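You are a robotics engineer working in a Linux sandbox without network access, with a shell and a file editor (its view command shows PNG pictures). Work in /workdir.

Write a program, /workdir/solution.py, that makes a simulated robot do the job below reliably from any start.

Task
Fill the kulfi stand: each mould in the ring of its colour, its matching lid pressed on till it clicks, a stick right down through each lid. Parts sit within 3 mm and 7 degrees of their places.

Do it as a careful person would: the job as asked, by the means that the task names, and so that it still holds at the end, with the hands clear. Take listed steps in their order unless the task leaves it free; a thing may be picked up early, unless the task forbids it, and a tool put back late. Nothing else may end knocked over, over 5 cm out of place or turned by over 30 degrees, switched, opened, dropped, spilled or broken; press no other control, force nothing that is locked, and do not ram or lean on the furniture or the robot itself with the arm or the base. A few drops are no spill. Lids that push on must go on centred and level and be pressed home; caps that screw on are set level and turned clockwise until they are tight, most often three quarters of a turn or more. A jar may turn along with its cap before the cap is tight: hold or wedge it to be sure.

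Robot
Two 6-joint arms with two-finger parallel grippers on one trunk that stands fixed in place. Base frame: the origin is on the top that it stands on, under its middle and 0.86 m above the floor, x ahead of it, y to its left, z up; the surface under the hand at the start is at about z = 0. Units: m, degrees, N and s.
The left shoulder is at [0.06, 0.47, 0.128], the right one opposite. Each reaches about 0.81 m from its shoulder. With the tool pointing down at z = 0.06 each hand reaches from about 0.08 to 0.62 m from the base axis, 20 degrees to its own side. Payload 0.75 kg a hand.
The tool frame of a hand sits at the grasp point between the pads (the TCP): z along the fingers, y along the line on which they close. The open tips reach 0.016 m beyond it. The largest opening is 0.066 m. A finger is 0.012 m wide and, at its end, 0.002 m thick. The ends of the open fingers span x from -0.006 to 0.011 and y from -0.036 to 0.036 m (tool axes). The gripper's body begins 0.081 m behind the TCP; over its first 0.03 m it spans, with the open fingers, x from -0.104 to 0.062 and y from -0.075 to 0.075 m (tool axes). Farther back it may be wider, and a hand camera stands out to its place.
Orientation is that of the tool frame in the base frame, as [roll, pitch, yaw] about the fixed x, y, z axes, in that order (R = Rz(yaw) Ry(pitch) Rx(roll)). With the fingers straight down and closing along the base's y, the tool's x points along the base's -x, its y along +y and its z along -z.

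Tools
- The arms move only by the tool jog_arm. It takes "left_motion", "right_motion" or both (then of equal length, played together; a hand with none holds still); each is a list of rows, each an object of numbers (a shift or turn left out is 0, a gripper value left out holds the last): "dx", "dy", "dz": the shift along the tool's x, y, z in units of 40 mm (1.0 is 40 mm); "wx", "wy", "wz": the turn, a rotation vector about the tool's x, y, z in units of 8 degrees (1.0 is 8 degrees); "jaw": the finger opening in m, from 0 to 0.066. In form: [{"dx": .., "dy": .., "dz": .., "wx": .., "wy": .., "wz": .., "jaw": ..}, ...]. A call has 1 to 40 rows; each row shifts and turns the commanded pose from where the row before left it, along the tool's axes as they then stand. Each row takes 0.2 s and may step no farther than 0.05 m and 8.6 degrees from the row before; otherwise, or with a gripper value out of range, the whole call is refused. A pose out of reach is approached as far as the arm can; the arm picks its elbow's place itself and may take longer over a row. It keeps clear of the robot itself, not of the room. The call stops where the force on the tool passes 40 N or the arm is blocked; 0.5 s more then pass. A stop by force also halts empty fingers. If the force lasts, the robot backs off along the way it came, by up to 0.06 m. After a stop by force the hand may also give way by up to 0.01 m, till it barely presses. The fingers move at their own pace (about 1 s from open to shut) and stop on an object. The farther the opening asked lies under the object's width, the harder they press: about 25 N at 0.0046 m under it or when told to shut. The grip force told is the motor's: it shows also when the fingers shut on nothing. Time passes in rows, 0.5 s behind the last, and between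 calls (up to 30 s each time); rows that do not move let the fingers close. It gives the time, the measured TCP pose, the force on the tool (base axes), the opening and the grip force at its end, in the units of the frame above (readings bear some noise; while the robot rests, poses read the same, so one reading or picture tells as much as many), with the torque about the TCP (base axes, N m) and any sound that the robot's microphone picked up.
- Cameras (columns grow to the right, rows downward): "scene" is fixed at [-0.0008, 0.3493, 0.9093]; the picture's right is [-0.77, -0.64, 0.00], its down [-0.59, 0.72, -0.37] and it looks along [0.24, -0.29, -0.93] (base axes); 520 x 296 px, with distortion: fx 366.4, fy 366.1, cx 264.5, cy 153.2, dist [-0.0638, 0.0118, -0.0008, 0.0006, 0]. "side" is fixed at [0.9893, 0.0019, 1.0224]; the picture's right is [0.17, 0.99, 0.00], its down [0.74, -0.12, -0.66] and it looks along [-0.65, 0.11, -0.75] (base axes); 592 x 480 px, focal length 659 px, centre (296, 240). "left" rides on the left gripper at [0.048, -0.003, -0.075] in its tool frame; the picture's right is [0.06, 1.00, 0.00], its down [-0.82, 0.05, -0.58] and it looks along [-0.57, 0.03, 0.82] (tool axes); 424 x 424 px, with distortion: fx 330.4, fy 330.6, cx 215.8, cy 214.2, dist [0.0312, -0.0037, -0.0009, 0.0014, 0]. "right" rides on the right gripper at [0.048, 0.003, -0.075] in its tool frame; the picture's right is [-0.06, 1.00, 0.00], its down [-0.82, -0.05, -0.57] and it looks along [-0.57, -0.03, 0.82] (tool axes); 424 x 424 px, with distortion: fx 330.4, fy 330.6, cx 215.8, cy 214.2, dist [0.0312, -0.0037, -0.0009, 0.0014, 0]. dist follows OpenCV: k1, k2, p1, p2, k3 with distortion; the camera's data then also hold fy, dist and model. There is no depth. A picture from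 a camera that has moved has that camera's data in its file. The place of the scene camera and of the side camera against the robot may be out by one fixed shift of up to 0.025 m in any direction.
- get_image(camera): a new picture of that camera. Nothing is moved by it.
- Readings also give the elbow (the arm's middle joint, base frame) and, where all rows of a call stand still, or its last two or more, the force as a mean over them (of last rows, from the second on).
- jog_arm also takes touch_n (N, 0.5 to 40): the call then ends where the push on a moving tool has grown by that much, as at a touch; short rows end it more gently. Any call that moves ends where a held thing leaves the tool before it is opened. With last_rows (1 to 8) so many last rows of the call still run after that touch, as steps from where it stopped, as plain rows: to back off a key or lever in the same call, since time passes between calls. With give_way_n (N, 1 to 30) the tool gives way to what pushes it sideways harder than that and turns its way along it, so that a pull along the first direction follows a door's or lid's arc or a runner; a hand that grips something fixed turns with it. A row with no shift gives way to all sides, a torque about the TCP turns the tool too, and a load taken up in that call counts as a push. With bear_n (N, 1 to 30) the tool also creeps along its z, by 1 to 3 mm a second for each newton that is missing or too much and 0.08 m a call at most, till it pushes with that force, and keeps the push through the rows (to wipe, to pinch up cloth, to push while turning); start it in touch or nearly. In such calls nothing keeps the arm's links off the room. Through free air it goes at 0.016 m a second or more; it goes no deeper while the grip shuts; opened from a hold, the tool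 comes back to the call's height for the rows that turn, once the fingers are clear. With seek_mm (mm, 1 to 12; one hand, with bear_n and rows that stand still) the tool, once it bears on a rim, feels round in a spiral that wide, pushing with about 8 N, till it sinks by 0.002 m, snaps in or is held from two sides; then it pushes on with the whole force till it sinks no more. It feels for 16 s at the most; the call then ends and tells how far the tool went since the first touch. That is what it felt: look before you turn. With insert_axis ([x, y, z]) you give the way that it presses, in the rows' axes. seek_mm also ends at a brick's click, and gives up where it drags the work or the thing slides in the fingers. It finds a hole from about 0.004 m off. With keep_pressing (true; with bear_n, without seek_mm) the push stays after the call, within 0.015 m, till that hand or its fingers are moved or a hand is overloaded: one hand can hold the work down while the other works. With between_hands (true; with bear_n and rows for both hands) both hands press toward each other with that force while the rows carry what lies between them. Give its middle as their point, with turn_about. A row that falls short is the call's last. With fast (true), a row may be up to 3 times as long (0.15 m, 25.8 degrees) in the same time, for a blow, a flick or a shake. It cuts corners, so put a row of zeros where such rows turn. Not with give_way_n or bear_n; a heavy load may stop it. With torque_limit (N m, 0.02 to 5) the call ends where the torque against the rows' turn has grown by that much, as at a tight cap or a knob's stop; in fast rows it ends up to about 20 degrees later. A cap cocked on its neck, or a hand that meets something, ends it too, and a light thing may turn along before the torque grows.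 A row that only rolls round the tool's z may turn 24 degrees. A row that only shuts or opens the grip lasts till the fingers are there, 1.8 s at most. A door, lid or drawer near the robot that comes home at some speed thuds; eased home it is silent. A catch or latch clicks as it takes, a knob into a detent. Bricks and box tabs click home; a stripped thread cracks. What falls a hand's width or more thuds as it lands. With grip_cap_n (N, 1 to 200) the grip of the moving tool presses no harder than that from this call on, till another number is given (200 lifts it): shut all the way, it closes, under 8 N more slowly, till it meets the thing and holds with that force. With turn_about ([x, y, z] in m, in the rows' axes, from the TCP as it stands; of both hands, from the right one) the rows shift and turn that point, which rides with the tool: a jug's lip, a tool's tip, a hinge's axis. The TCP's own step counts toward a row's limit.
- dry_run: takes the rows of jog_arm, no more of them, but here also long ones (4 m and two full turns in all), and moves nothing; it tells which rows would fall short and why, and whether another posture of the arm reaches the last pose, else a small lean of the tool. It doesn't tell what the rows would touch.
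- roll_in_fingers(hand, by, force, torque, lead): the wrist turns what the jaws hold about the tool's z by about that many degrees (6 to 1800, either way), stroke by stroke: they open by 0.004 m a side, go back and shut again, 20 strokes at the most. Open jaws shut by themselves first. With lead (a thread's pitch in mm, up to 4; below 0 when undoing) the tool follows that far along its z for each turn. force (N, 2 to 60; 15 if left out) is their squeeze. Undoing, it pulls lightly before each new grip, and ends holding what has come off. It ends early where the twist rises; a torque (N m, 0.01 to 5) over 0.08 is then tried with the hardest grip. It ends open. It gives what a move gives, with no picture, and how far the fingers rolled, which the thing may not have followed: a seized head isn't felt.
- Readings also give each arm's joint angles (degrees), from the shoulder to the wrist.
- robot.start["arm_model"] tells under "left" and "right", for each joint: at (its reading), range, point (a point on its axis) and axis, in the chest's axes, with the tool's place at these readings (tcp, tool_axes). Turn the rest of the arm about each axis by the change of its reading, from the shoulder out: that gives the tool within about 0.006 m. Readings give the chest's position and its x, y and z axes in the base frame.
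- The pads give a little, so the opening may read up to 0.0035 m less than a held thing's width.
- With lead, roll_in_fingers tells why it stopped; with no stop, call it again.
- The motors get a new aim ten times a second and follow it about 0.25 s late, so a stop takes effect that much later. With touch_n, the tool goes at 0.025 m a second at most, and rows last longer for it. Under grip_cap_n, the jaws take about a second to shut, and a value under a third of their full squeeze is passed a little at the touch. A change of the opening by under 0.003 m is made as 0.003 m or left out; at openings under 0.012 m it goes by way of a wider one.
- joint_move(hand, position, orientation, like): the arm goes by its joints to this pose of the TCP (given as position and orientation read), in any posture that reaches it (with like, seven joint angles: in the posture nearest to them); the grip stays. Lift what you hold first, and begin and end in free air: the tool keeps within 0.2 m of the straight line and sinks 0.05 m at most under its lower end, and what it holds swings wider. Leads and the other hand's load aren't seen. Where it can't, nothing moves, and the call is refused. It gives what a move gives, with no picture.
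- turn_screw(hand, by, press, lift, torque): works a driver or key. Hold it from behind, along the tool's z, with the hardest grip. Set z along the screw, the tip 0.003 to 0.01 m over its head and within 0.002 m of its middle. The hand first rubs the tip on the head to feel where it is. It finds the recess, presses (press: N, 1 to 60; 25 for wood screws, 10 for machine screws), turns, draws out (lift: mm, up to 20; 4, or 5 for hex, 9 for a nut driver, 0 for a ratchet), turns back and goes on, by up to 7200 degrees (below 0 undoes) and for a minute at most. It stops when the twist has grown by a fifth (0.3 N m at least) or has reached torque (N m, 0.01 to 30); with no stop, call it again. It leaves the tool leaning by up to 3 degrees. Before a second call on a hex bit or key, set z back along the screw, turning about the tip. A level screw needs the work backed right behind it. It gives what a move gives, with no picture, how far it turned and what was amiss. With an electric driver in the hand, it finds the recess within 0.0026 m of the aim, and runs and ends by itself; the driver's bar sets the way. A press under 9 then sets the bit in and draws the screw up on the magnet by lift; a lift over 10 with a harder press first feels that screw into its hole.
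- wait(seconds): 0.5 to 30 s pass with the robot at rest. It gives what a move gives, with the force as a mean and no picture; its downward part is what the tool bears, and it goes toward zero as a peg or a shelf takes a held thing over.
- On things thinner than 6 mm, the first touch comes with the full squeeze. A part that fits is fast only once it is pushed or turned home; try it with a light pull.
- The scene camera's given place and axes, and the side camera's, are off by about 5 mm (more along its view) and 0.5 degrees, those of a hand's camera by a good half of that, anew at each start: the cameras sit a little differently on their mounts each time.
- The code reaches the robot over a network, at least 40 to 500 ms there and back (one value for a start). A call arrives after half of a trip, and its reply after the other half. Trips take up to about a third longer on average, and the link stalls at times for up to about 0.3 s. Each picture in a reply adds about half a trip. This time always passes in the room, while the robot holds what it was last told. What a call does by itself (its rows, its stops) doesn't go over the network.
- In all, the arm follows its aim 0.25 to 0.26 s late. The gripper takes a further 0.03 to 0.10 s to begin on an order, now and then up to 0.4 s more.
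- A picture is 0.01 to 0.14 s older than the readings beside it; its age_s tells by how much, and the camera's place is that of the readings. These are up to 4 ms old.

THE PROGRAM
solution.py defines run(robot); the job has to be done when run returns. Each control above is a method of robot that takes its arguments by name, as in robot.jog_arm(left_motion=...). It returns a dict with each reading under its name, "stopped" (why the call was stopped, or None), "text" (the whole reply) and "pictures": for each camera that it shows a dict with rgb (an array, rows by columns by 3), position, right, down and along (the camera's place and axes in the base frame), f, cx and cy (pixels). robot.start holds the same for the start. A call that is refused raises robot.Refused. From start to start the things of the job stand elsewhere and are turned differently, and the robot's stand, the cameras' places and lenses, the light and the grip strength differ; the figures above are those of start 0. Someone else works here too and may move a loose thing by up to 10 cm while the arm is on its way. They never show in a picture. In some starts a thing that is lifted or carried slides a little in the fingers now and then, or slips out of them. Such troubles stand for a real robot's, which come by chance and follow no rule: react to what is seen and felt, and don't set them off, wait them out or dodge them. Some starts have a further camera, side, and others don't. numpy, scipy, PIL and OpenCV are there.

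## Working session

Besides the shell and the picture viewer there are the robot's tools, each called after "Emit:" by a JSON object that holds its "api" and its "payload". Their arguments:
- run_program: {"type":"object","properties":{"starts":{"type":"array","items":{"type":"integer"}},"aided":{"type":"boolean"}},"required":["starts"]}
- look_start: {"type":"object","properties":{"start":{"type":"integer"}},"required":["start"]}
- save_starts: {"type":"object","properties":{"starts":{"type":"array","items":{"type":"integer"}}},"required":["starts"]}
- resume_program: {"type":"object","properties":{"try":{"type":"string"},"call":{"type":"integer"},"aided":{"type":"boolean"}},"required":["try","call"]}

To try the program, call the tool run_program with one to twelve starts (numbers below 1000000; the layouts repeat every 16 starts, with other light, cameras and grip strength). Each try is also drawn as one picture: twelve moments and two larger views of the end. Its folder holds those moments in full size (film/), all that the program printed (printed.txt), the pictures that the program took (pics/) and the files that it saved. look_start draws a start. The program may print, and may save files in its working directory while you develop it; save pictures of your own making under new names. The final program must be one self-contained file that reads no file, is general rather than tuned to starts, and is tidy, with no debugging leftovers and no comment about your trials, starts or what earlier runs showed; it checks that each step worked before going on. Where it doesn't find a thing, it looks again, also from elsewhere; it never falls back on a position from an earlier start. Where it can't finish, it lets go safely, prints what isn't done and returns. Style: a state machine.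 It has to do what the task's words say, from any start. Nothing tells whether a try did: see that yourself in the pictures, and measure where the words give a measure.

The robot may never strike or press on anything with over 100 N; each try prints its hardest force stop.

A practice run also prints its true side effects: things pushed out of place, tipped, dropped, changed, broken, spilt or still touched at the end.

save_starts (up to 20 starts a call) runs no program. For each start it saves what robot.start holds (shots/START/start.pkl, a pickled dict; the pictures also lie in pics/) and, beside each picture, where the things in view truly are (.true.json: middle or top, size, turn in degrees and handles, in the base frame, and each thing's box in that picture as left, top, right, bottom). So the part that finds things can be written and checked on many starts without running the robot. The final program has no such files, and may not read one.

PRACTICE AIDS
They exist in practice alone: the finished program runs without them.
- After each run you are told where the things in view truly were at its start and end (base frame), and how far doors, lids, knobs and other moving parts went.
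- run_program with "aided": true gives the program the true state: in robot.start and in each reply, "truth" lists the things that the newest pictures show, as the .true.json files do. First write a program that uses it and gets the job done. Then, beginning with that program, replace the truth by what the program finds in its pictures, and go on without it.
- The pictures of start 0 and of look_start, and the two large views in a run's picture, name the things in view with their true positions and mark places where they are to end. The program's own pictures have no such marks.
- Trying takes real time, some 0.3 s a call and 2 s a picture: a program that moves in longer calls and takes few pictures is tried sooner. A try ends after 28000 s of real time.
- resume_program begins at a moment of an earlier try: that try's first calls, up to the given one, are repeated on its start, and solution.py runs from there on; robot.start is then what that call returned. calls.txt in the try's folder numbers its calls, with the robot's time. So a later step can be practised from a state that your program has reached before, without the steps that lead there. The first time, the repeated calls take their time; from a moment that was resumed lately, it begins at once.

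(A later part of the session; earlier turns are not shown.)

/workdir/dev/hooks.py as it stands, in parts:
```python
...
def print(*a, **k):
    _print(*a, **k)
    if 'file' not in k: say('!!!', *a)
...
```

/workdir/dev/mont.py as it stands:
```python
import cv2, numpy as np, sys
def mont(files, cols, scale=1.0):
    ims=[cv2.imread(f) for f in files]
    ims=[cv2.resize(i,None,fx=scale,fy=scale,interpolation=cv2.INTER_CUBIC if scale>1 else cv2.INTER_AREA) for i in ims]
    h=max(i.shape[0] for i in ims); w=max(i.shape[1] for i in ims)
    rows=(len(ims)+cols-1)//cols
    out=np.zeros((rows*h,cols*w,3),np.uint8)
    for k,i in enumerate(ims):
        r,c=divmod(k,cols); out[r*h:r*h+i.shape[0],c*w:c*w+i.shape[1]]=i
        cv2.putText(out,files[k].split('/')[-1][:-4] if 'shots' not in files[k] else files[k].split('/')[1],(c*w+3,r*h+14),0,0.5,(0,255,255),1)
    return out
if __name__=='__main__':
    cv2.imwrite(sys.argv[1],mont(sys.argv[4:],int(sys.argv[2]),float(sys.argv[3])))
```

Emit:
{"api": "run_program", "payload": {"starts": [70009,71132,72254,73375,74480,75601,76722,77843,78964,80085,81206,82327]}}

```text
start 70009: the program ran to its end; ended at 723 s after 401 calls; force stops 0; side effects: none; picture: runs/037_start70009/film.png
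truly, at the start (base frame, m): red kulfi mould middle [0.135, 0.209, 0.019], turned -94.0 degrees; kulfi stick middle [0.236, 0.026, 0.062], turned -90.0 degrees; yellow kulfi mould middle [0.195, 0.359, 0.046], turned -122.0 degrees; kulfi stick middle [0.296, 0.026, 0.062], turned -90.0 degrees; green kulfi mould middle [0.217, 0.093, 0.046], turned 125.0 degrees; kulfi stick middle [0.356, 0.026, 0.062], turned -90.0 degrees; blue kulfi mould middle [0.18, 0.278, 0.046], turned -173.0 degrees; kulfi stick middle [0.416, 0.025, 0.062], turned -90.0 degrees; red mould lid middle [0.367, 0.45, 0.02], turned 178.0 degrees; yellow mould lid middle [0.432, 0.173, 0.02], turned 26.0 degrees; green mould lid middle [0.265, 0.465, 0.02], turned -90.0 degrees; blue mould lid middle [0.48, 0.318, 0.018], turned 119.0 degrees; spice box lid middle [0.3, -0.48, 0.072], turned -90.0 degrees; round spice box middle [0.3, -0.48, 0.028], turned -90.0 degrees; lime press lever middle [0.655, 0.43, 0.307], turned to 100.0 degrees (shut 0.0, open 100.0); rolling pin middle [0.35, 0.585, 0.019], turned -90.0 degrees
truly, at the end (base frame, m): red kulfi mould middle [0.321, 0.352, 0.055], turned -22.0 degrees; kulfi stick middle [0.32, 0.147, 0.08], turned -64.0 degrees; yellow kulfi mould middle [0.32, 0.284, 0.055], turned -108.0 degrees; kulfi stick middle [0.319, 0.216, 0.08], turned -76.0 degrees; green kulfi mould middle [0.32, 0.216, 0.055], turned 125.0 degrees; kulfi stick middle [0.32, 0.284, 0.08], turned -73.0 degrees; blue kulfi mould middle [0.32, 0.147, 0.055], turned -176.0 degrees; kulfi stick middle [0.321, 0.352, 0.08], turned -60.0 degrees; red mould lid middle [0.321, 0.352, 0.095], turned 164.0 degrees; yellow mould lid middle [0.32, 0.284, 0.095], turned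 78.0 degrees; green mould lid middle [0.32, 0.216, 0.095], turned -154.0 degrees; blue mould lid middle [0.32, 0.147, 0.095], turned -96.0 degrees; spice box lid middle [0.3, -0.48, 0.072], turned -90.0 degrees; round spice box middle [0.3, -0.48, 0.028], turned -90.0 degrees; rolling pin middle [0.35, 0.585, 0.019], turned -90.0 degrees; kulfi stand middle [0.32, 0.25, 0.032], turned -90.0 degrees
truly, parts that move: lime press lever turns from 0 (shut) to 100 (open) degrees: 100 at the start, 100 to 100 on the way, 100 at the end; coffee mill crank turns from 0 (shut) to 360 (open) degrees: 0 at the start, 0 to 0 on the way, 0 at the end; coconut scraper crank turns from 0 (shut) to 360 (open) degrees: 0 at the start, 0 to 0 on the way, 0 at the end
grip: the yellow lid is no longer there
The stand is filled.

start 71132: the program ran to its end; ended at 645 s after 341 calls; force stops 0; side effects: none; picture: runs/037_start71132/film.png
truly, at the start (base frame, m): red kulfi mould middle [0.208, 0.129, 0.046], turned -111.0 degrees; kulfi stick middle [0.236, -0.024, 0.062], turned -90.0 degrees; yellow kulfi mould middle [0.192, 0.347, 0.046], turned 50.0 degrees; kulfi stick middle [0.296, -0.024, 0.062], turned -90.0 degrees; green kulfi mould middle [0.179, 0.015, 0.046], turned -108.0 degrees; kulfi stick middle [0.356, -0.024, 0.062], turned -90.0 degrees; blue kulfi mould middle [0.22, 0.245, 0.046], turned -90.0 degrees; kulfi stick middle [0.416, -0.025, 0.062], turned -90.0 degrees; red mould lid middle [0.355, 0.415, 0.02], turned -90.0 degrees; yellow mould lid middle [0.456, 0.095, 0.02], turned 115.0 degrees; green mould lid middle [0.265, 0.415, 0.02], turned -90.0 degrees; blue mould lid middle [0.41, 0.309, 0.02], turned 93.0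 degrees; spice box lid middle [0.3, -0.53, 0.072], turned -90.0 degrees; round spice box middle [0.3, -0.53, 0.028], turned -90.0 degrees; kulfi stand middle [0.32, 0.2, 0.032], turned -90.0 degrees; peanut meal bowl middle [0.2, -0.34, 0.019], turned -90.0 degrees
truly, at the end (base frame, m): red kulfi mould middle [0.32, 0.302, 0.055], turned -70.0 degrees; kulfi stick middle [0.321, 0.097, 0.08], turned -71.0 degrees; yellow kulfi mould middle [0.321, 0.234, 0.055], turned 28.0 degrees; kulfi stick middle [0.321, 0.166, 0.08], turned -78.0 degrees; green kulfi mould middle [0.321, 0.166, 0.055], turned -89.0 degrees; kulfi stick middle [0.321, 0.233, 0.08], turned -67.0 degrees; blue kulfi mould middle [0.321, 0.097, 0.055], turned -93.0 degrees; kulfi stick middle [0.32, 0.302, 0.08], turned -115.0 degrees; red mould lid middle [0.32, 0.302, 0.095], turned -99.0 degrees; yellow mould lid middle [0.321, 0.234, 0.095], turned -140.0 degrees; green mould lid middle [0.321, 0.166, 0.095], turned -151.0 degrees; blue mould lid middle [0.321, 0.097, 0.095], turned -105.0 degrees; spice box lid middle [0.3, -0.53, 0.072], turned -90.0 degrees; round spice box middle [0.3, -0.53, 0.028], turned -90.0 degrees; rolling pin middle [0.35, 0.535, 0.019], turned -90.0 degrees; peanut meal bowl middle [0.2, -0.34, 0.019], turned -90.0 degrees
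truly, parts that move: lime press lever turns from 0 (shut) to 100 (open) degrees: 100 at the start, 100 to 100 on the way, 100 at the end; coffee mill crank turns from 0 (shut) to 360 (open) degrees: 0 at the start, 0 to 0 on the way, 0 at the end; coconut scraper crank turns from 0 (shut) to 360 (open) degrees: 0 at the start, 0 to 0 on the way, 0 at the end
The stand is filled.

start 72254: the program ran to its end; ended at 702 s after 409 calls; force stops 0; side effects: none; picture: runs/037_start72254/film.png
truly, at the start (base frame, m): red kulfi mould middle [0.178, 0.089, 0.046], turned 85.0 degrees; kulfi stick middle [0.236, -0.075, 0.062], turned -90.0 degrees; yellow kulfi mould middle [0.138, 0.281, 0.019], turned 87.0 degrees; kulfi stick middle [0.296, -0.074, 0.062], turned -90.0 degrees; green kulfi mould middle [0.22, 0.015, 0.046], turned -90.0 degrees; kulfi stick middle [0.356, -0.074, 0.062], turned -90.0 degrees; blue kulfi mould middle [0.237, 0.203, 0.046], turned 115.0 degrees; kulfi stick middle [0.416, -0.074, 0.062], turned -90.0 degrees; red mould lid middle [0.355, 0.365, 0.02], turned -90.0 degrees; yellow mould lid middle [0.479, 0.07, 0.019], turned -51.0 degrees; green mould lid middle [0.265, 0.365, 0.02], turned -90.0 degrees; blue mould lid middle [0.431, 0.335, 0.02], turned -161.0 degrees; grey parts board middle [0.325, 0.15, 0.024], turned -90.0 degrees; rolling pin middle [0.35, 0.485, 0.019], turned -90.0 degrees; kulfi stand middle [0.32, 0.15, 0.032], turned -90.0 degrees; lime press lever middle [0.655, 0.33, 0.307], turned to 100.0 degrees (shut 0.0, open 100.0)
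truly, at the end (base frame, m): red kulfi mould middle [0.32, 0.252, 0.055], turned 123.0 degrees; kulfi stick middle [0.32, 0.047, 0.08], turned -63.0 degrees; yellow kulfi mould middle [0.319, 0.184, 0.055], turned -103.0 degrees; kulfi stick middle [0.32, 0.116, 0.08], turned -86.0 degrees; green kulfi mould middle [0.32, 0.116, 0.055], turned -61.0 degrees; kulfi stick middle [0.32, 0.184, 0.08], turned 71.0 degrees; blue kulfi mould middle [0.321, 0.047, 0.055], turned 73.0 degrees; kulfi stick middle [0.32, 0.251, 0.08], turned -127.0 degrees; red mould lid middle [0.32, 0.252, 0.095], turned -99.0 degrees; yellow mould lid middle [0.319, 0.184, 0.095], turned -41.0 degrees; green mould lid middle [0.32, 0.116, 0.095], turned -113.0 degrees; blue mould lid middle [0.321, 0.047, 0.095], turned -28.0 degrees; spice box lid middle [0.3, -0.58, 0.072], turned -90.0 degrees; rolling pin middle [0.35, 0.485, 0.019], turned -90.0 degrees; round spice box middle [0.3, -0.58, 0.028], turned -90.0 degrees; peanut meal bowl middle [0.2, -0.39, 0.019], turned -90.0 degrees
truly, parts that move: lime press lever turns from 0 (shut) to 100 (open) degrees: 100 at the start, 100 to 100 on the way, 100 at the end; coffee mill crank turns from 0 (shut) to 360 (open) degrees: 0 at the start, 0 to 0 on the way, 0 at the end; coconut scraper crank turns from 0 (shut) to 360 (open) degrees: 0 at the start, 0 to 0 on the way, 0 at the end
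enter: the yellow mould has turned in the fingers
enter: stopped in row 3 (left hand): the force on the tool changed by as much as was asked; the commanded pose now lies on the row's line, as far along as the tool got
The stand is filled.

start 73375: the program ran to its end; ended at 678 s after 374 calls; force stops 0; side effects: none; picture: runs/037_start73375/film.png
truly, at the start (base frame, m): red kulfi mould middle [0.22, 0.155, 0.046], turned -90.0 degrees; kulfi stick middle [0.236, -0.024, 0.062], turned -90.0 degrees; yellow kulfi mould middle [0.188, 0.341, 0.046], turned -137.0 degrees; kulfi stick middle [0.296, -0.024, 0.062], turned -90.0 degrees; green kulfi mould middle [0.181, 0.056, 0.046], turned 46.0 degrees; kulfi stick middle [0.356, -0.024, 0.062], turned -90.0 degrees; blue kulfi mould middle [0.136, 0.244, 0.019], turned 80.0 degrees; kulfi stick middle [0.416, -0.024, 0.062], turned -90.0 degrees; red mould lid middle [0.37, 0.397, 0.02], turned 165.0 degrees; yellow mould lid middle [0.491, 0.055, 0.016], turned -95.0 degrees; green mould lid middle [0.265, 0.415, 0.02], turned -90.0 degrees; blue mould lid middle [0.44, 0.309, 0.02], turned -128.0 degrees; spice box lid middle [0.3, -0.53, 0.072], turned -90.0 degrees; round spice box middle [0.3, -0.53, 0.028], turned -90.0 degrees; peanut meal bowl middle [0.2, -0.34, 0.019], turned -90.0 degrees; coconut scraper crank middle [0.46, -0.177, 0.11], turned to 0.0 degrees (shut 0.0, open 360.0)
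truly, at the end (base frame, m): red kulfi mould middle [0.32, 0.302, 0.055], turned -62.0 degrees; kulfi stick middle [0.319, 0.098, 0.08], turned -74.0 degrees; yellow kulfi mould middle [0.319, 0.234, 0.055], turned -155.0 degrees; kulfi stick middle [0.32, 0.165, 0.08], turned -68.0 degrees; green kulfi mould middle [0.32, 0.165, 0.055], turned 63.0 degrees; kulfi stick middle [0.32, 0.234, 0.08], turned -71.0 degrees; blue kulfi mould middle [0.32, 0.098, 0.055], turned -133.0 degrees; kulfi stick middle [0.32, 0.302, 0.08], turned 44.0 degrees; red mould lid middle [0.32, 0.302, 0.095], turned 152.0 degrees; yellow mould lid middle [0.319, 0.234, 0.095], turned 53.0 degrees; green mould lid middle [0.32, 0.165, 0.095], turned -120.0 degrees; blue mould lid middle [0.32, 0.098, 0.095], turned 20.0 degrees; spice box lid middle [0.3, -0.53, 0.072], turned -90.0 degrees; round spice box middle [0.3, -0.53, 0.028], turned -90.0 degrees; rolling pin middle [0.35, 0.535, 0.019], turned -90.0 degrees; peanut meal bowl middle [0.2, -0.34, 0.019], turned -90.0 degrees
truly, parts that move: coconut scraper crank turns from 0 (shut) to 360 (open) degrees: 0 at the start, 0 to 0 on the way, 0 at the end; lime press lever turns from 0 (shut) to 100 (open) degrees: 100 at the start, 100 to 100 on the way, 100 at the end; coffee mill crank turns from 0 (shut) to 360 (open) degrees: 0 at the start, 0 to 0 on the way, 0 at the end
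grip: the yellow mould is no longer there
enter: the blue lid has turned in the fingers
enter: the blue lid has turned in the fingers
The stand is filled.

start 74480: the program ran to its end; ended at 677 s after 454 calls; force stops 0; side effects: none; picture: runs/037_start74480/film.png
truly, at the start (base frame, m): red kulfi mould middle [0.213, 0.127, 0.046], turned -23.0 degrees; kulfi stick middle [0.236, -0.025, 0.062], turned -90.0 degrees; yellow kulfi mould middle [0.133, 0.318, 0.018], turned -113.0 degrees; kulfi stick middle [0.296, -0.024, 0.062], turned -90.0 degrees; green kulfi mould middle [0.22, 0.065, 0.046], turned -90.0 degrees; kulfi stick middle [0.356, -0.024, 0.062], turned -90.0 degrees; blue kulfi mould middle [0.184, 0.227, 0.046], turned 148.0 degrees; kulfi stick middle [0.416, -0.024, 0.062], turned -90.0 degrees; red mould lid middle [0.38, 0.39, 0.02], turned 38.0 degrees; yellow mould lid middle [0.481, 0.098, 0.018], turned -116.0 degrees; green mould lid middle [0.265, 0.415, 0.02], turned -90.0 degrees; blue mould lid middle [0.396, 0.267, 0.02], turned -85.0 degrees; spice box lid middle [0.3, -0.53, 0.072], turned -90.0 degrees; round spice box middle [0.3, -0.53, 0.028], turned -90.0 degrees; kulfi stand middle [0.32, 0.2, 0.032], turned -90.0 degrees; peanut meal bowl middle [0.2, -0.34, 0.019], turned -90.0 degrees
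truly, at the end (base frame, m): red kulfi mould middle [0.319, 0.302, 0.055], turned 11.0 degrees; kulfi stick middle [0.32, 0.098, 0.08], turned -82.0 degrees; yellow kulfi mould middle [0.32, 0.234, 0.055], turned 42.0 degrees; kulfi stick middle [0.32, 0.166, 0.08], turned -73.0 degrees; green kulfi mould middle [0.32, 0.166, 0.055], turned -71.0 degrees; kulfi stick middle [0.32, 0.234, 0.08], turned -80.0 degrees; blue kulfi mould middle [0.32, 0.097, 0.055], turned 150.0 degrees; kulfi stick middle [0.319, 0.302, 0.08], turned 34.0 degrees; red mould lid middle [0.319, 0.302, 0.095], turned 8.0 degrees; yellow mould lid middle [0.32, 0.234, 0.095], turned 2.0 degrees; green mould lid middle [0.32, 0.166, 0.095], turned -112.0 degrees; blue mould lid middle [0.32, 0.097, 0.095], turned 18.0 degrees; spice box lid middle [0.3, -0.53, 0.072], turned -90.0 degrees; round spice box middle [0.3, -0.53, 0.028], turned -90.0 degrees; rolling pin middle [0.35, 0.535, 0.019], turned -90.0 degrees; peanut meal bowl middle [0.2, -0.34, 0.019], turned -90.0 degrees
truly, parts that move: lime press lever turns from 0 (shut) to 100 (open) degrees: 100 at the start, 100 to 100 on the way, 100 at the end; coffee mill crank turns from 0 (shut) to 360 (open) degrees: 0 at the start, 0 to 0 on the way, 0 at the end; coconut scraper crank turns from 0 (shut) to 360 (open) degrees: 0 at the start, 0 to 0 on the way, 0 at the end
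The stand is filled.

start 75601: the program ran to its end; ended at 584 s after 353 calls; force stops 0; side effects: none; picture: runs/037_start75601/film.png
truly, at the start (base frame, m): red kulfi mould middle [0.184, 0.134, 0.046], turned -109.0 degrees; kulfi stick middle [0.236, -0.025, 0.062], turned -90.0 degrees; yellow kulfi mould middle [0.22, 0.335, 0.046], turned -90.0 degrees; kulfi stick middle [0.296, -0.024, 0.062], turned -90.0 degrees; green kulfi mould middle [0.22, 0.065, 0.046], turned -90.0 degrees; kulfi stick middle [0.356, -0.024, 0.062], turned -90.0 degrees; blue kulfi mould middle [0.22, 0.245, 0.046], turned -90.0 degrees; kulfi stick middle [0.416, -0.024, 0.062], turned -90.0 degrees; red mould lid middle [0.368, 0.439, 0.02], turned -80.0 degrees; yellow mould lid middle [0.422, 0.049, 0.02], turned 76.0 degrees; green mould lid middle [0.265, 0.415, 0.02], turned -90.0 degrees; blue mould lid middle [0.482, 0.277, 0.018], turned 76.0 degrees; spice box lid middle [0.3, -0.53, 0.072], turned -90.0 degrees; round spice box middle [0.3, -0.53, 0.028], turned -90.0 degrees; peanut meal bowl middle [0.2, -0.34, 0.019], turned -90.0 degrees; lime press lever middle [0.655, 0.38, 0.307], turned to 100.0 degrees (shut 0.0, open 100.0)
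truly, at the end (base frame, m): red kulfi mould middle [0.32, 0.301, 0.055], turned -77.0 degrees; kulfi stick middle [0.32, 0.098, 0.08], turned -84.0 degrees; yellow kulfi mould middle [0.32, 0.233, 0.055], turned -111.0 degrees; kulfi stick middle [0.321, 0.165, 0.08], turned -86.0 degrees; green kulfi mould middle [0.321, 0.165, 0.055], turned -84.0 degrees; kulfi stick middle [0.32, 0.233, 0.08], turned -73.0 degrees; blue kulfi mould middle [0.321, 0.098, 0.055], turned -90.0 degrees; kulfi stick middle [0.32, 0.302, 0.08], turned -127.0 degrees; red mould lid middle [0.32, 0.301, 0.095], turned -103.0 degrees; yellow mould lid middle [0.32, 0.233, 0.095], turned 101.0 degrees; green mould lid middle [0.321, 0.165, 0.095], turned -114.0 degrees; blue mould lid middle [0.321, 0.098, 0.095], turned -75.0 degrees; spice box lid middle [0.3, -0.53, 0.072], turned -90.0 degrees; rolling pin middle [0.35, 0.535, 0.019], turned -90.0 degrees; round spice box middle [0.3, -0.53, 0.028], turned -90.0 degrees; peanut meal bowl middle [0.2, -0.34, 0.019], turned -90.0 degrees
truly, parts that move: lime press lever turns from 0 (shut) to 100 (open) degrees: 100 at the start, 100 to 100 on the way, 100 at the end; coffee mill crank turns from 0 (shut) to 360 (open) degrees: 0 at the start, 0 to 0 on the way, 0 at the end; coconut scraper crank turns from 0 (shut) to 360 (open) degrees: 0 at the start, 0 to 0 on the way, 0 at the end
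The stand is filled.

start 76722: the program ran to its end; ended at 571 s after 370 calls; force stops 0; side effects: none; picture: runs/037_start76722/film.png
truly, at the start (base frame, m): red kulfi mould middle [0.22, 0.155, 0.046], turned -90.0 degrees; kulfi stick middle [0.236, -0.024, 0.062], turned -90.0 degrees; yellow kulfi mould middle [0.18, 0.388, 0.046], turned 50.0 degrees; kulfi stick middle [0.296, -0.024, 0.062], turned -90.0 degrees; green kulfi mould middle [0.138, 0.058, 0.018], turned -66.0 degrees; kulfi stick middle [0.356, -0.024, 0.062], turned -90.0 degrees; blue kulfi mould middle [0.179, 0.234, 0.046], turned 127.0 degrees; kulfi stick middle [0.416, -0.024, 0.062], turned -90.0 degrees; red mould lid middle [0.355, 0.415, 0.02], turned -90.0 degrees; yellow mould lid middle [0.467, 0.111, 0.02], turned 76.0 degrees; green mould lid middle [0.265, 0.415, 0.02], turned -90.0 degrees; blue mould lid middle [0.461, 0.334, 0.02], turned -113.0 degrees; spice box lid middle [0.3, -0.53, 0.072], turned -90.0 degrees; round spice box middle [0.3, -0.53, 0.028], turned -90.0 degrees; kulfi stand middle [0.32, 0.2, 0.032], turned -90.0 degrees; rolling pin middle [0.35, 0.535, 0.019], turned -90.0 degrees
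truly, at the end (base frame, m): red kulfi mould middle [0.32, 0.302, 0.055], turned -52.0 degrees; kulfi stick middle [0.319, 0.098, 0.08], turned -74.0 degrees; yellow kulfi mould middle [0.32, 0.233, 0.055], turned 30.0 degrees; kulfi stick middle [0.32, 0.166, 0.08], turned -75.0 degrees; green kulfi mould middle [0.32, 0.166, 0.055], turned 153.0 degrees; kulfi stick middle [0.319, 0.233, 0.08], turned -76.0 degrees; blue kulfi mould middle [0.32, 0.098, 0.055], turned 121.0 degrees; kulfi stick middle [0.32, 0.302, 0.08], turned -115.0 degrees; red mould lid middle [0.32, 0.302, 0.095], turned -107.0 degrees; yellow mould lid middle [0.32, 0.233, 0.095], turned -178.0 degrees; green mould lid middle [0.32, 0.166, 0.095], turned -146.0 degrees; blue mould lid middle [0.32, 0.098, 0.095], turned 43.0 degrees; spice box lid middle [0.3, -0.53, 0.072], turned -90.0 degrees; round spice box middle [0.3, -0.53, 0.028], turned -90.0 degrees; rolling pin middle [0.35, 0.535, 0.019], turned -90.0 degrees; peanut meal bowl middle [0.2, -0.34, 0.019], turned -90.0 degrees
truly, parts that move: lime press lever turns from 0 (shut) to 100 (open) degrees: 100 at the start, 100 to 100 on the way, 100 at the end; coffee mill crank turns from 0 (shut) to 360 (open) degrees: 0 at the start, 0 to 0 on the way, 0 at the end; coconut scraper crank turns from 0 (shut) to 360 (open) degrees: 0 at the start, 0 to 0 on the way, 0 at the end
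The stand is filled.

start 77843: the program ran to its end; ended at 712 s after 410 calls; force stops 0; side effects: none; picture: runs/037_start77843/film.png
truly, at the start (base frame, m): red kulfi mould middle [0.209, 0.131, 0.046], turned -54.0 degrees; kulfi stick middle [0.236, -0.024, 0.062], turned -90.0 degrees; yellow kulfi mould middle [0.126, 0.294, 0.019], turned 60.0 degrees; kulfi stick middle [0.296, -0.024, 0.062], turned -90.0 degrees; green kulfi mould middle [0.177, 0.008, 0.046], turned 102.0 degrees; kulfi stick middle [0.356, -0.024, 0.062], turned -90.0 degrees; blue kulfi mould middle [0.138, 0.222, 0.019], turned 91.0 degrees; kulfi stick middle [0.416, -0.025, 0.062], turned -90.0 degrees; red mould lid middle [0.375, 0.424, 0.02], turned 70.0 degrees; yellow mould lid middle [0.438, 0.041, 0.02], turned -117.0 degrees; green mould lid middle [0.265, 0.415, 0.02], turned -90.0 degrees; blue mould lid middle [0.461, 0.327, 0.02], turned 70.0 degrees; spice box lid middle [0.3, -0.53, 0.072], turned -90.0 degrees; round spice box middle [0.3, -0.53, 0.028], turned -90.0 degrees; peanut meal bowl middle [0.2, -0.34, 0.019], turned -90.0 degrees; coconut scraper crank middle [0.46, -0.177, 0.11], turned to 0.0 degrees (shut 0.0, open 360.0)
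truly, at the end (base frame, m): red kulfi mould middle [0.32, 0.301, 0.055], turned -20.0 degrees; kulfi stick middle [0.321, 0.097, 0.08], turned -74.0 degrees; yellow kulfi mould middle [0.32, 0.234, 0.055], turned -151.0 degrees; kulfi stick middle [0.32, 0.165, 0.08], turned -82.0 degrees; green kulfi mould middle [0.32, 0.165, 0.055], turned 126.0 degrees; kulfi stick middle [0.321, 0.234, 0.08], turned -73.0 degrees; blue kulfi mould middle [0.321, 0.097, 0.055], turned -80.0 degrees; kulfi stick middle [0.32, 0.301, 0.08], turned -126.0 degrees; red mould lid middle [0.32, 0.301, 0.095], turned 54.0 degrees; yellow mould lid middle [0.32, 0.234, 0.095], turned 11.0 degrees; green mould lid middle [0.32, 0.165, 0.095], turned -116.0 degrees; blue mould lid middle [0.321, 0.097, 0.095], turned -81.0 degrees; spice box lid middle [0.3, -0.53, 0.072], turned -90.0 degrees; rolling pin middle [0.35, 0.535, 0.019], turned -90.0 degrees; round spice box middle [0.3, -0.53, 0.028], turned -90.0 degrees; peanut meal bowl middle [0.2, -0.34, 0.019], turned -90.0 degrees
truly, parts that move: coconut scraper crank turns from 0 (shut) to 360 (open) degrees: 0 at the start, 0 to 0 on the way, 0 at the end; lime press lever turns from 0 (shut) to 100 (open) degrees: 100 at the start, 100 to 100 on the way, 100 at the end; coffee mill crank turns from 0 (shut) to 360 (open) degrees: 0 at the start, 0 to 0 on the way, 0 at the end
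grip: the yellow lid is no longer there
The stand is filled.

start 78964: the program ran to its end; ended at 662 s after 330 calls; force stops 0; side effects: none; picture: runs/037_start78964/film.png
truly, at the start (base frame, m): red kulfi mould middle [0.176, 0.132, 0.046], turned 47.0 degrees; kulfi stick middle [0.236, -0.024, 0.062], turned -90.0 degrees; yellow kulfi mould middle [0.236, 0.31, 0.046], turned -9.0 degrees; kulfi stick middle [0.296, -0.024, 0.062], turned -90.0 degrees; green kulfi mould middle [0.233, 0.038, 0.046], turned -87.0 degrees; kulfi stick middle [0.356, -0.024, 0.062], turned -90.0 degrees; blue kulfi mould middle [0.198, 0.221, 0.046], turned 170.0 degrees; kulfi stick middle [0.416, -0.025, 0.062], turned -90.0 degrees; red mould lid middle [0.355, 0.415, 0.02], turned -90.0 degrees; yellow mould lid middle [0.452, 0.082, 0.02], turned 77.0 degrees; green mould lid middle [0.265, 0.415, 0.02], turned -90.0 degrees; blue mould lid middle [0.442, 0.286, 0.02], turned 105.0 degrees; lime press lever middle [0.655, 0.38, 0.307], turned to 100.0 degrees (shut 0.0, open 100.0); coconut scraper crank middle [0.46, -0.177, 0.11], turned to 0.0 degrees (shut 0.0, open 360.0); grey parts board middle [0.325, 0.2, 0.024], turned -90.0 degrees; kulfi stand middle [0.32, 0.2, 0.032], turned -90.0 degrees
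truly, at the end (base frame, m): red kulfi mould middle [0.32, 0.301, 0.055], turned 94.0 degrees; kulfi stick middle [0.319, 0.098, 0.08], turned -64.0 degrees; yellow kulfi mould middle [0.32, 0.234, 0.055], turned -25.0 degrees; kulfi stick middle [0.32, 0.166, 0.08], turned -76.0 degrees; green kulfi mould middle [0.32, 0.165, 0.055], turned -86.0 degrees; kulfi stick middle [0.32, 0.234, 0.08], turned -70.0 degrees; blue kulfi mould middle [0.32, 0.098, 0.055], turned 161.0 degrees; kulfi stick middle [0.32, 0.301, 0.08], turned -127.0 degrees; red mould lid middle [0.32, 0.301, 0.095], turned -117.0 degrees; yellow mould lid middle [0.32, 0.234, 0.095], turned -168.0 degrees; green mould lid middle [0.32, 0.165, 0.095], turned -120.0 degrees; blue mould lid middle [0.32, 0.098, 0.095], turned -88.0 degrees; spice box lid middle [0.3, -0.53, 0.072], turned -90.0 degrees; rolling pin middle [0.35, 0.535, 0.019], turned -90.0 degrees; peanut meal bowl middle [0.2, -0.34, 0.019], turned -90.0 degrees; coconut half middle [0.24, -0.24, 0.025], turned -90.0 degrees
truly, parts that move: lime press lever turns from 0 (shut) to 100 (open) degrees: 100 at the start, 100 to 100 on the way, 100 at the end; coconut scraper crank turns from 0 (shut) to 360 (open) degrees: 0 at the start, 0 to 0 on the way, 0 at the end; coffee mill crank turns from 0 (shut) to 360 (open) degrees: 0 at the start, 0 to 0 on the way, 0 at the end
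The stand is filled.

start 80085: the program ran to its end; ended at 610 s after 333 calls; force stops 0; side effects: none; picture: runs/037_start80085/film.png
truly, at the start (base frame, m): red kulfi mould middle [0.192, 0.152, 0.046], turned -113.0 degrees; kulfi stick middle [0.236, -0.024, 0.062], turned -90.0 degrees; yellow kulfi mould middle [0.186, 0.325, 0.046], turned 116.0 degrees; kulfi stick middle [0.296, -0.024, 0.062], turned -90.0 degrees; green kulfi mould middle [0.223, 0.044, 0.046], turned 21.0 degrees; kulfi stick middle [0.356, -0.024, 0.062], turned -90.0 degrees; blue kulfi mould middle [0.195, 0.229, 0.046], turned 163.0 degrees; kulfi stick middle [0.416, -0.025, 0.062], turned -90.0 degrees; red mould lid middle [0.355, 0.415, 0.02], turned -90.0 degrees; yellow mould lid middle [0.464, 0.114, 0.02], turned -132.0 degrees; green mould lid middle [0.265, 0.415, 0.02], turned -90.0 degrees; blue mould lid middle [0.491, 0.288, 0.016], turned -3.0 degrees; spice box lid middle [0.3, -0.53, 0.072], turned -90.0 degrees; round spice box middle [0.3, -0.53, 0.028], turned -90.0 degrees; peanut meal bowl middle [0.2, -0.34, 0.019], turned -90.0 degrees; coconut scraper crank middle [0.46, -0.177, 0.11], turned to 0.0 degrees (shut 0.0, open 360.0)
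truly, at the end (base frame, m): red kulfi mould middle [0.321, 0.301, 0.055], turned -80.0 degrees; kulfi stick middle [0.32, 0.097, 0.08], turned -73.0 degrees; yellow kulfi mould middle [0.32, 0.234, 0.055], turned 103.0 degrees; kulfi stick middle [0.32, 0.166, 0.08], turned -71.0 degrees; green kulfi mould middle [0.32, 0.166, 0.055], turned 31.0 degrees; kulfi stick middle [0.32, 0.233, 0.08], turned -74.0 degrees; blue kulfi mould middle [0.32, 0.097, 0.055], turned 156.0 degrees; kulfi stick middle [0.321, 0.301, 0.08], turned -125.0 degrees; red mould lid middle [0.321, 0.301, 0.095], turned -114.0 degrees; yellow mould lid middle [0.32, 0.234, 0.095], turned -44.0 degrees; green mould lid middle [0.32, 0.166, 0.095], turned -117.0 degrees; blue mould lid middle [0.32, 0.097, 0.095], turned -154.0 degrees; spice box lid middle [0.3, -0.53, 0.072], turned -90.0 degrees; round spice box middle [0.3, -0.53, 0.028], turned -90.0 degrees; rolling pin middle [0.35, 0.535, 0.019], turned -90.0 degrees; peanut meal bowl middle [0.2, -0.34, 0.019], turned -90.0 degrees
truly, parts that move: coconut scraper crank turns from 0 (shut) to 360 (open) degrees: 0 at the start, 0 to 0 on the way, 0 at the end; lime press lever turns from 0 (shut) to 100 (open) degrees: 100 at the start, 100 to 100 on the way, 100 at the end; coffee mill crank turns from 0 (shut) to 360 (open) degrees: 0 at the start, 0 to 0 on the way, 0 at the end
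The stand is filled.

start 81206: the program ran to its end; ended at 717 s after 358 calls; force stops 0; side effects: none; picture: runs/037_start81206/film.png
truly, at the start (base frame, m): red kulfi mould middle [0.22, 0.155, 0.046], turned -90.0 degrees; kulfi stick middle [0.236, -0.024, 0.062], turned -90.0 degrees; yellow kulfi mould middle [0.138, 0.287, 0.018], turned -89.0 degrees; kulfi stick middle [0.296, -0.024, 0.062], turned -90.0 degrees; green kulfi mould middle [0.226, 0.043, 0.046], turned 21.0 degrees; kulfi stick middle [0.356, -0.024, 0.062], turned -90.0 degrees; blue kulfi mould middle [0.236, 0.243, 0.046], turned -90.0 degrees; kulfi stick middle [0.416, -0.024, 0.062], turned -90.0 degrees; red mould lid middle [0.355, 0.415, 0.02], turned -90.0 degrees; yellow mould lid middle [0.487, 0.085, 0.017], turned -102.0 degrees; green mould lid middle [0.265, 0.415, 0.02], turned -90.0 degrees; blue mould lid middle [0.422, 0.299, 0.02], turned 101.0 degrees; spice box lid middle [0.3, -0.53, 0.072], turned -90.0 degrees; round spice box middle [0.3, -0.53, 0.028], turned -90.0 degrees; rolling pin middle [0.35, 0.535, 0.019], turned -90.0 degrees; peanut meal bowl middle [0.2, -0.34, 0.019], turned -90.0 degrees
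truly, at the end (base frame, m): red kulfi mould middle [0.32, 0.302, 0.055], turned -68.0 degrees; kulfi stick middle [0.32, 0.098, 0.08], turned -83.0 degrees; yellow kulfi mould middle [0.321, 0.234, 0.055], turned 91.0 degrees; kulfi stick middle [0.32, 0.165, 0.08], turned -73.0 degrees; green kulfi mould middle [0.32, 0.165, 0.055], turned 48.0 degrees; kulfi stick middle [0.321, 0.235, 0.08], turned -70.0 degrees; blue kulfi mould middle [0.32, 0.097, 0.055], turned -107.0 degrees; kulfi stick middle [0.32, 0.302, 0.08], turned -124.0 degrees; red mould lid middle [0.32, 0.302, 0.095], turned -117.0 degrees; yellow mould lid middle [0.321, 0.234, 0.095], turned 11.0 degrees; green mould lid middle [0.32, 0.165, 0.095], turned -123.0 degrees; blue mould lid middle [0.32, 0.097, 0.095], turned -102.0 degrees; spice box lid middle [0.3, -0.53, 0.072], turned -90.0 degrees; rolling pin middle [0.35, 0.535, 0.019], turned -90.0 degrees; round spice box middle [0.3, -0.53, 0.028], turned -90.0 degrees; peanut meal bowl middle [0.2, -0.34, 0.019], turned -90.0 degrees
truly, parts that move: lime press lever turns from 0 (shut) to 100 (open) degrees: 100 at the start, 100 to 100 on the way, 100 at the end; coffee mill crank turns from 0 (shut) to 360 (open) degrees: 0 at the start, 0 to 0 on the way, 0 at the end; coconut scraper crank turns from 0 (shut) to 360 (open) degrees: 0 at the start, 0 to 0 on the way, 0 at the end
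The stand is filled.

start 82327: the program ran to its end; ended at 813 s after 391 calls; force stops 0; side effects: none; picture: runs/037_start82327/film.png
truly, at the start (base frame, m): red kulfi mould middle [0.12, 0.07, 0.018], turned 85.0 degrees; kulfi stick middle [0.236, -0.074, 0.062], turned -90.0 degrees; yellow kulfi mould middle [0.12, 0.344, 0.018], turned 83.0 degrees; kulfi stick middle [0.296, -0.074, 0.062], turned -90.0 degrees; green kulfi mould middle [0.188, -0.046, 0.046], turned 9.0 degrees; kulfi stick middle [0.356, -0.074, 0.062], turned -90.0 degrees; blue kulfi mould middle [0.208, 0.219, 0.046], turned -147.0 degrees; kulfi stick middle [0.416, -0.075, 0.062], turned -90.0 degrees; red mould lid middle [0.355, 0.365, 0.02], turned -90.0 degrees; yellow mould lid middle [0.45, 0.038, 0.02], turned -159.0 degrees; green mould lid middle [0.265, 0.365, 0.02], turned -90.0 degrees; blue mould lid middle [0.438, 0.268, 0.02], turned -172.0 degrees; grey parts board middle [0.325, 0.15, 0.024], turned -90.0 degrees; kulfi stand middle [0.32, 0.15, 0.032], turned -90.0 degrees; coconut scraper crank middle [0.46, -0.227, 0.11], turned to 0.0 degrees (shut 0.0, open 360.0); coffee mill crank middle [0.58, -0.01, 0.114], turned to 0.0 degrees (shut 0.0, open 360.0)
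truly, at the end (base frame, m): red kulfi mould middle [0.32, 0.251, 0.055], turned -124.0 degrees; kulfi stick middle [0.319, 0.047, 0.08], turned -74.0 degrees; yellow kulfi mould middle [0.32, 0.183, 0.055], turned 14.0 degrees; kulfi stick middle [0.32, 0.115, 0.08], turned -79.0 degrees; green kulfi mould middle [0.32, 0.115, 0.055], turned 13.0 degrees; kulfi stick middle [0.319, 0.183, 0.08], turned 65.0 degrees; blue kulfi mould middle [0.32, 0.048, 0.055], turned -144.0 degrees; kulfi stick middle [0.32, 0.251, 0.08], turned -119.0 degrees; red mould lid middle [0.32, 0.251, 0.095], turned -121.0 degrees; yellow mould lid middle [0.32, 0.183, 0.095], turned -48.0 degrees; green mould lid middle [0.32, 0.115, 0.095], turned -127.0 degrees; blue mould lid middle [0.32, 0.048, 0.095], turned -88.0 degrees; spice box lid middle [0.3, -0.58, 0.072], turned -90.0 degrees; rolling pin middle [0.35, 0.485, 0.019], turned -90.0 degrees; round spice box middle [0.3, -0.58, 0.028], turned -90.0 degrees; peanut meal bowl middle [0.2, -0.39, 0.019], turned -90.0 degrees
truly, parts that move: coconut scraper crank turns from 0 (shut) to 360 (open) degrees: 0 at the start, 0 to 0 on the way, 0 at the end; coffee mill crank turns from 0 (shut) to 360 (open) degrees: 0 at the start, 0 to 0 on the way, 0 at the end
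The stand is filled.
```

```bash
cd /workdir; ls runs/037_start72254/film | head -20; cat dev/t_end.py | head -30; python3 -c "
from PIL import Image
print(Image.open('runs/037_start72254/film.png').size)"
```

```text
00_0s.png
01_29s.png
02_65s.png
03_101s.png
04_128s.png
05_162s.png
06_216s.png
07_280s.png
08_348s.png
09_481s.png
10_596s.png
11_702s.png
"""Final truth of each run: offsets (mm) from the ideal seat and tilt."""
import sys,pickle,glob,numpy as np
C=('blue','green','yellow','red')
for pat in sys.argv[1:]:
  for d in sorted(glob.glob(f'/workdir/runs/{pat}*'),key=lambda d:int(d.split('start')[1])):
    log=pickle.load(open(d+'/log.pkl','rb')); T={}; sticks=[]
    y0=[round(t['centre'][1]+.224,2) for n,k,r in log[:30] for t in r.get('truth',[]) if t['name']=='kulfi stick']
    if not y0: continue
    y0=y0[0]
    for n,k,r in log[-24:]:
        for t in r.get('truth',[]):
            if t['name']=='kulfi stick':
                i=round((t['centre'][1]-y0)/.068+1.5)
                if 0<=i<4 and abs(t['centre'][0]-.32)<.02: T[C[i]+' stick']=t
            else: T[t['name']]=t
    out=[]
    for i,c in enumerate(C):
        s=[]
        for name,z in ((f'{c} kulfi mould',.055),(f'{c} mould lid',.095),(f'{c} stick',.08)):
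            t=T.get(name)
            if t is None: s.append('-'); continue
            e=(np.array(t['centre'])-[.32,y0+.068*(i-1.5),z])*1000; s.append('%.0f/%+.0f/%d'%(np.hypot(*e[:2]),e[2],t['tilt']))
        out.append(c[0]+' '+' '.join(s))
    print(d.split('_')[-1],' | '.join(out))
(1280, 1000)
```

View /workdir/runs/037_start72254/film.png

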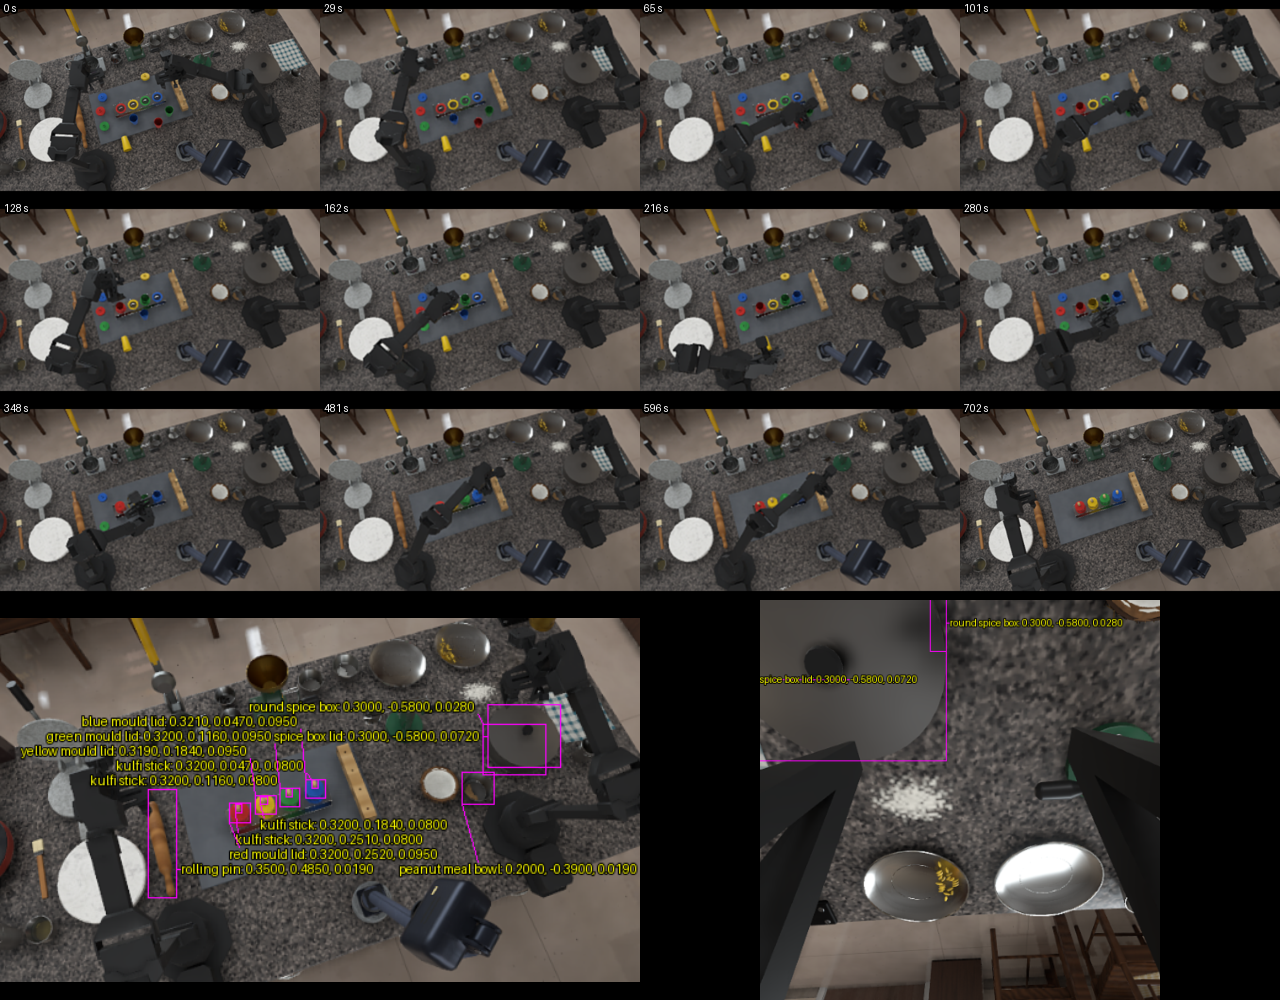

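```bash
cd /workdir && files=""; for d in runs/037_start*; do f=$(ls $d/pics/*_left.png | sort -V | tail -3 | head -1); files="$files $f"; done; echo $files | tr ' ' '\n' | head -3; python3 dev/mont.py /tmp/ends.png 4 0.75 $files; md5sum solution.py
```

```text
runs/037_start70009/pics/442_left.png
runs/037_start71132/pics/381_left.png
runs/037_start72254/pics/450_left.png
7ea0fa2b6d628f6886d08041e54e77e8  solution.py
```

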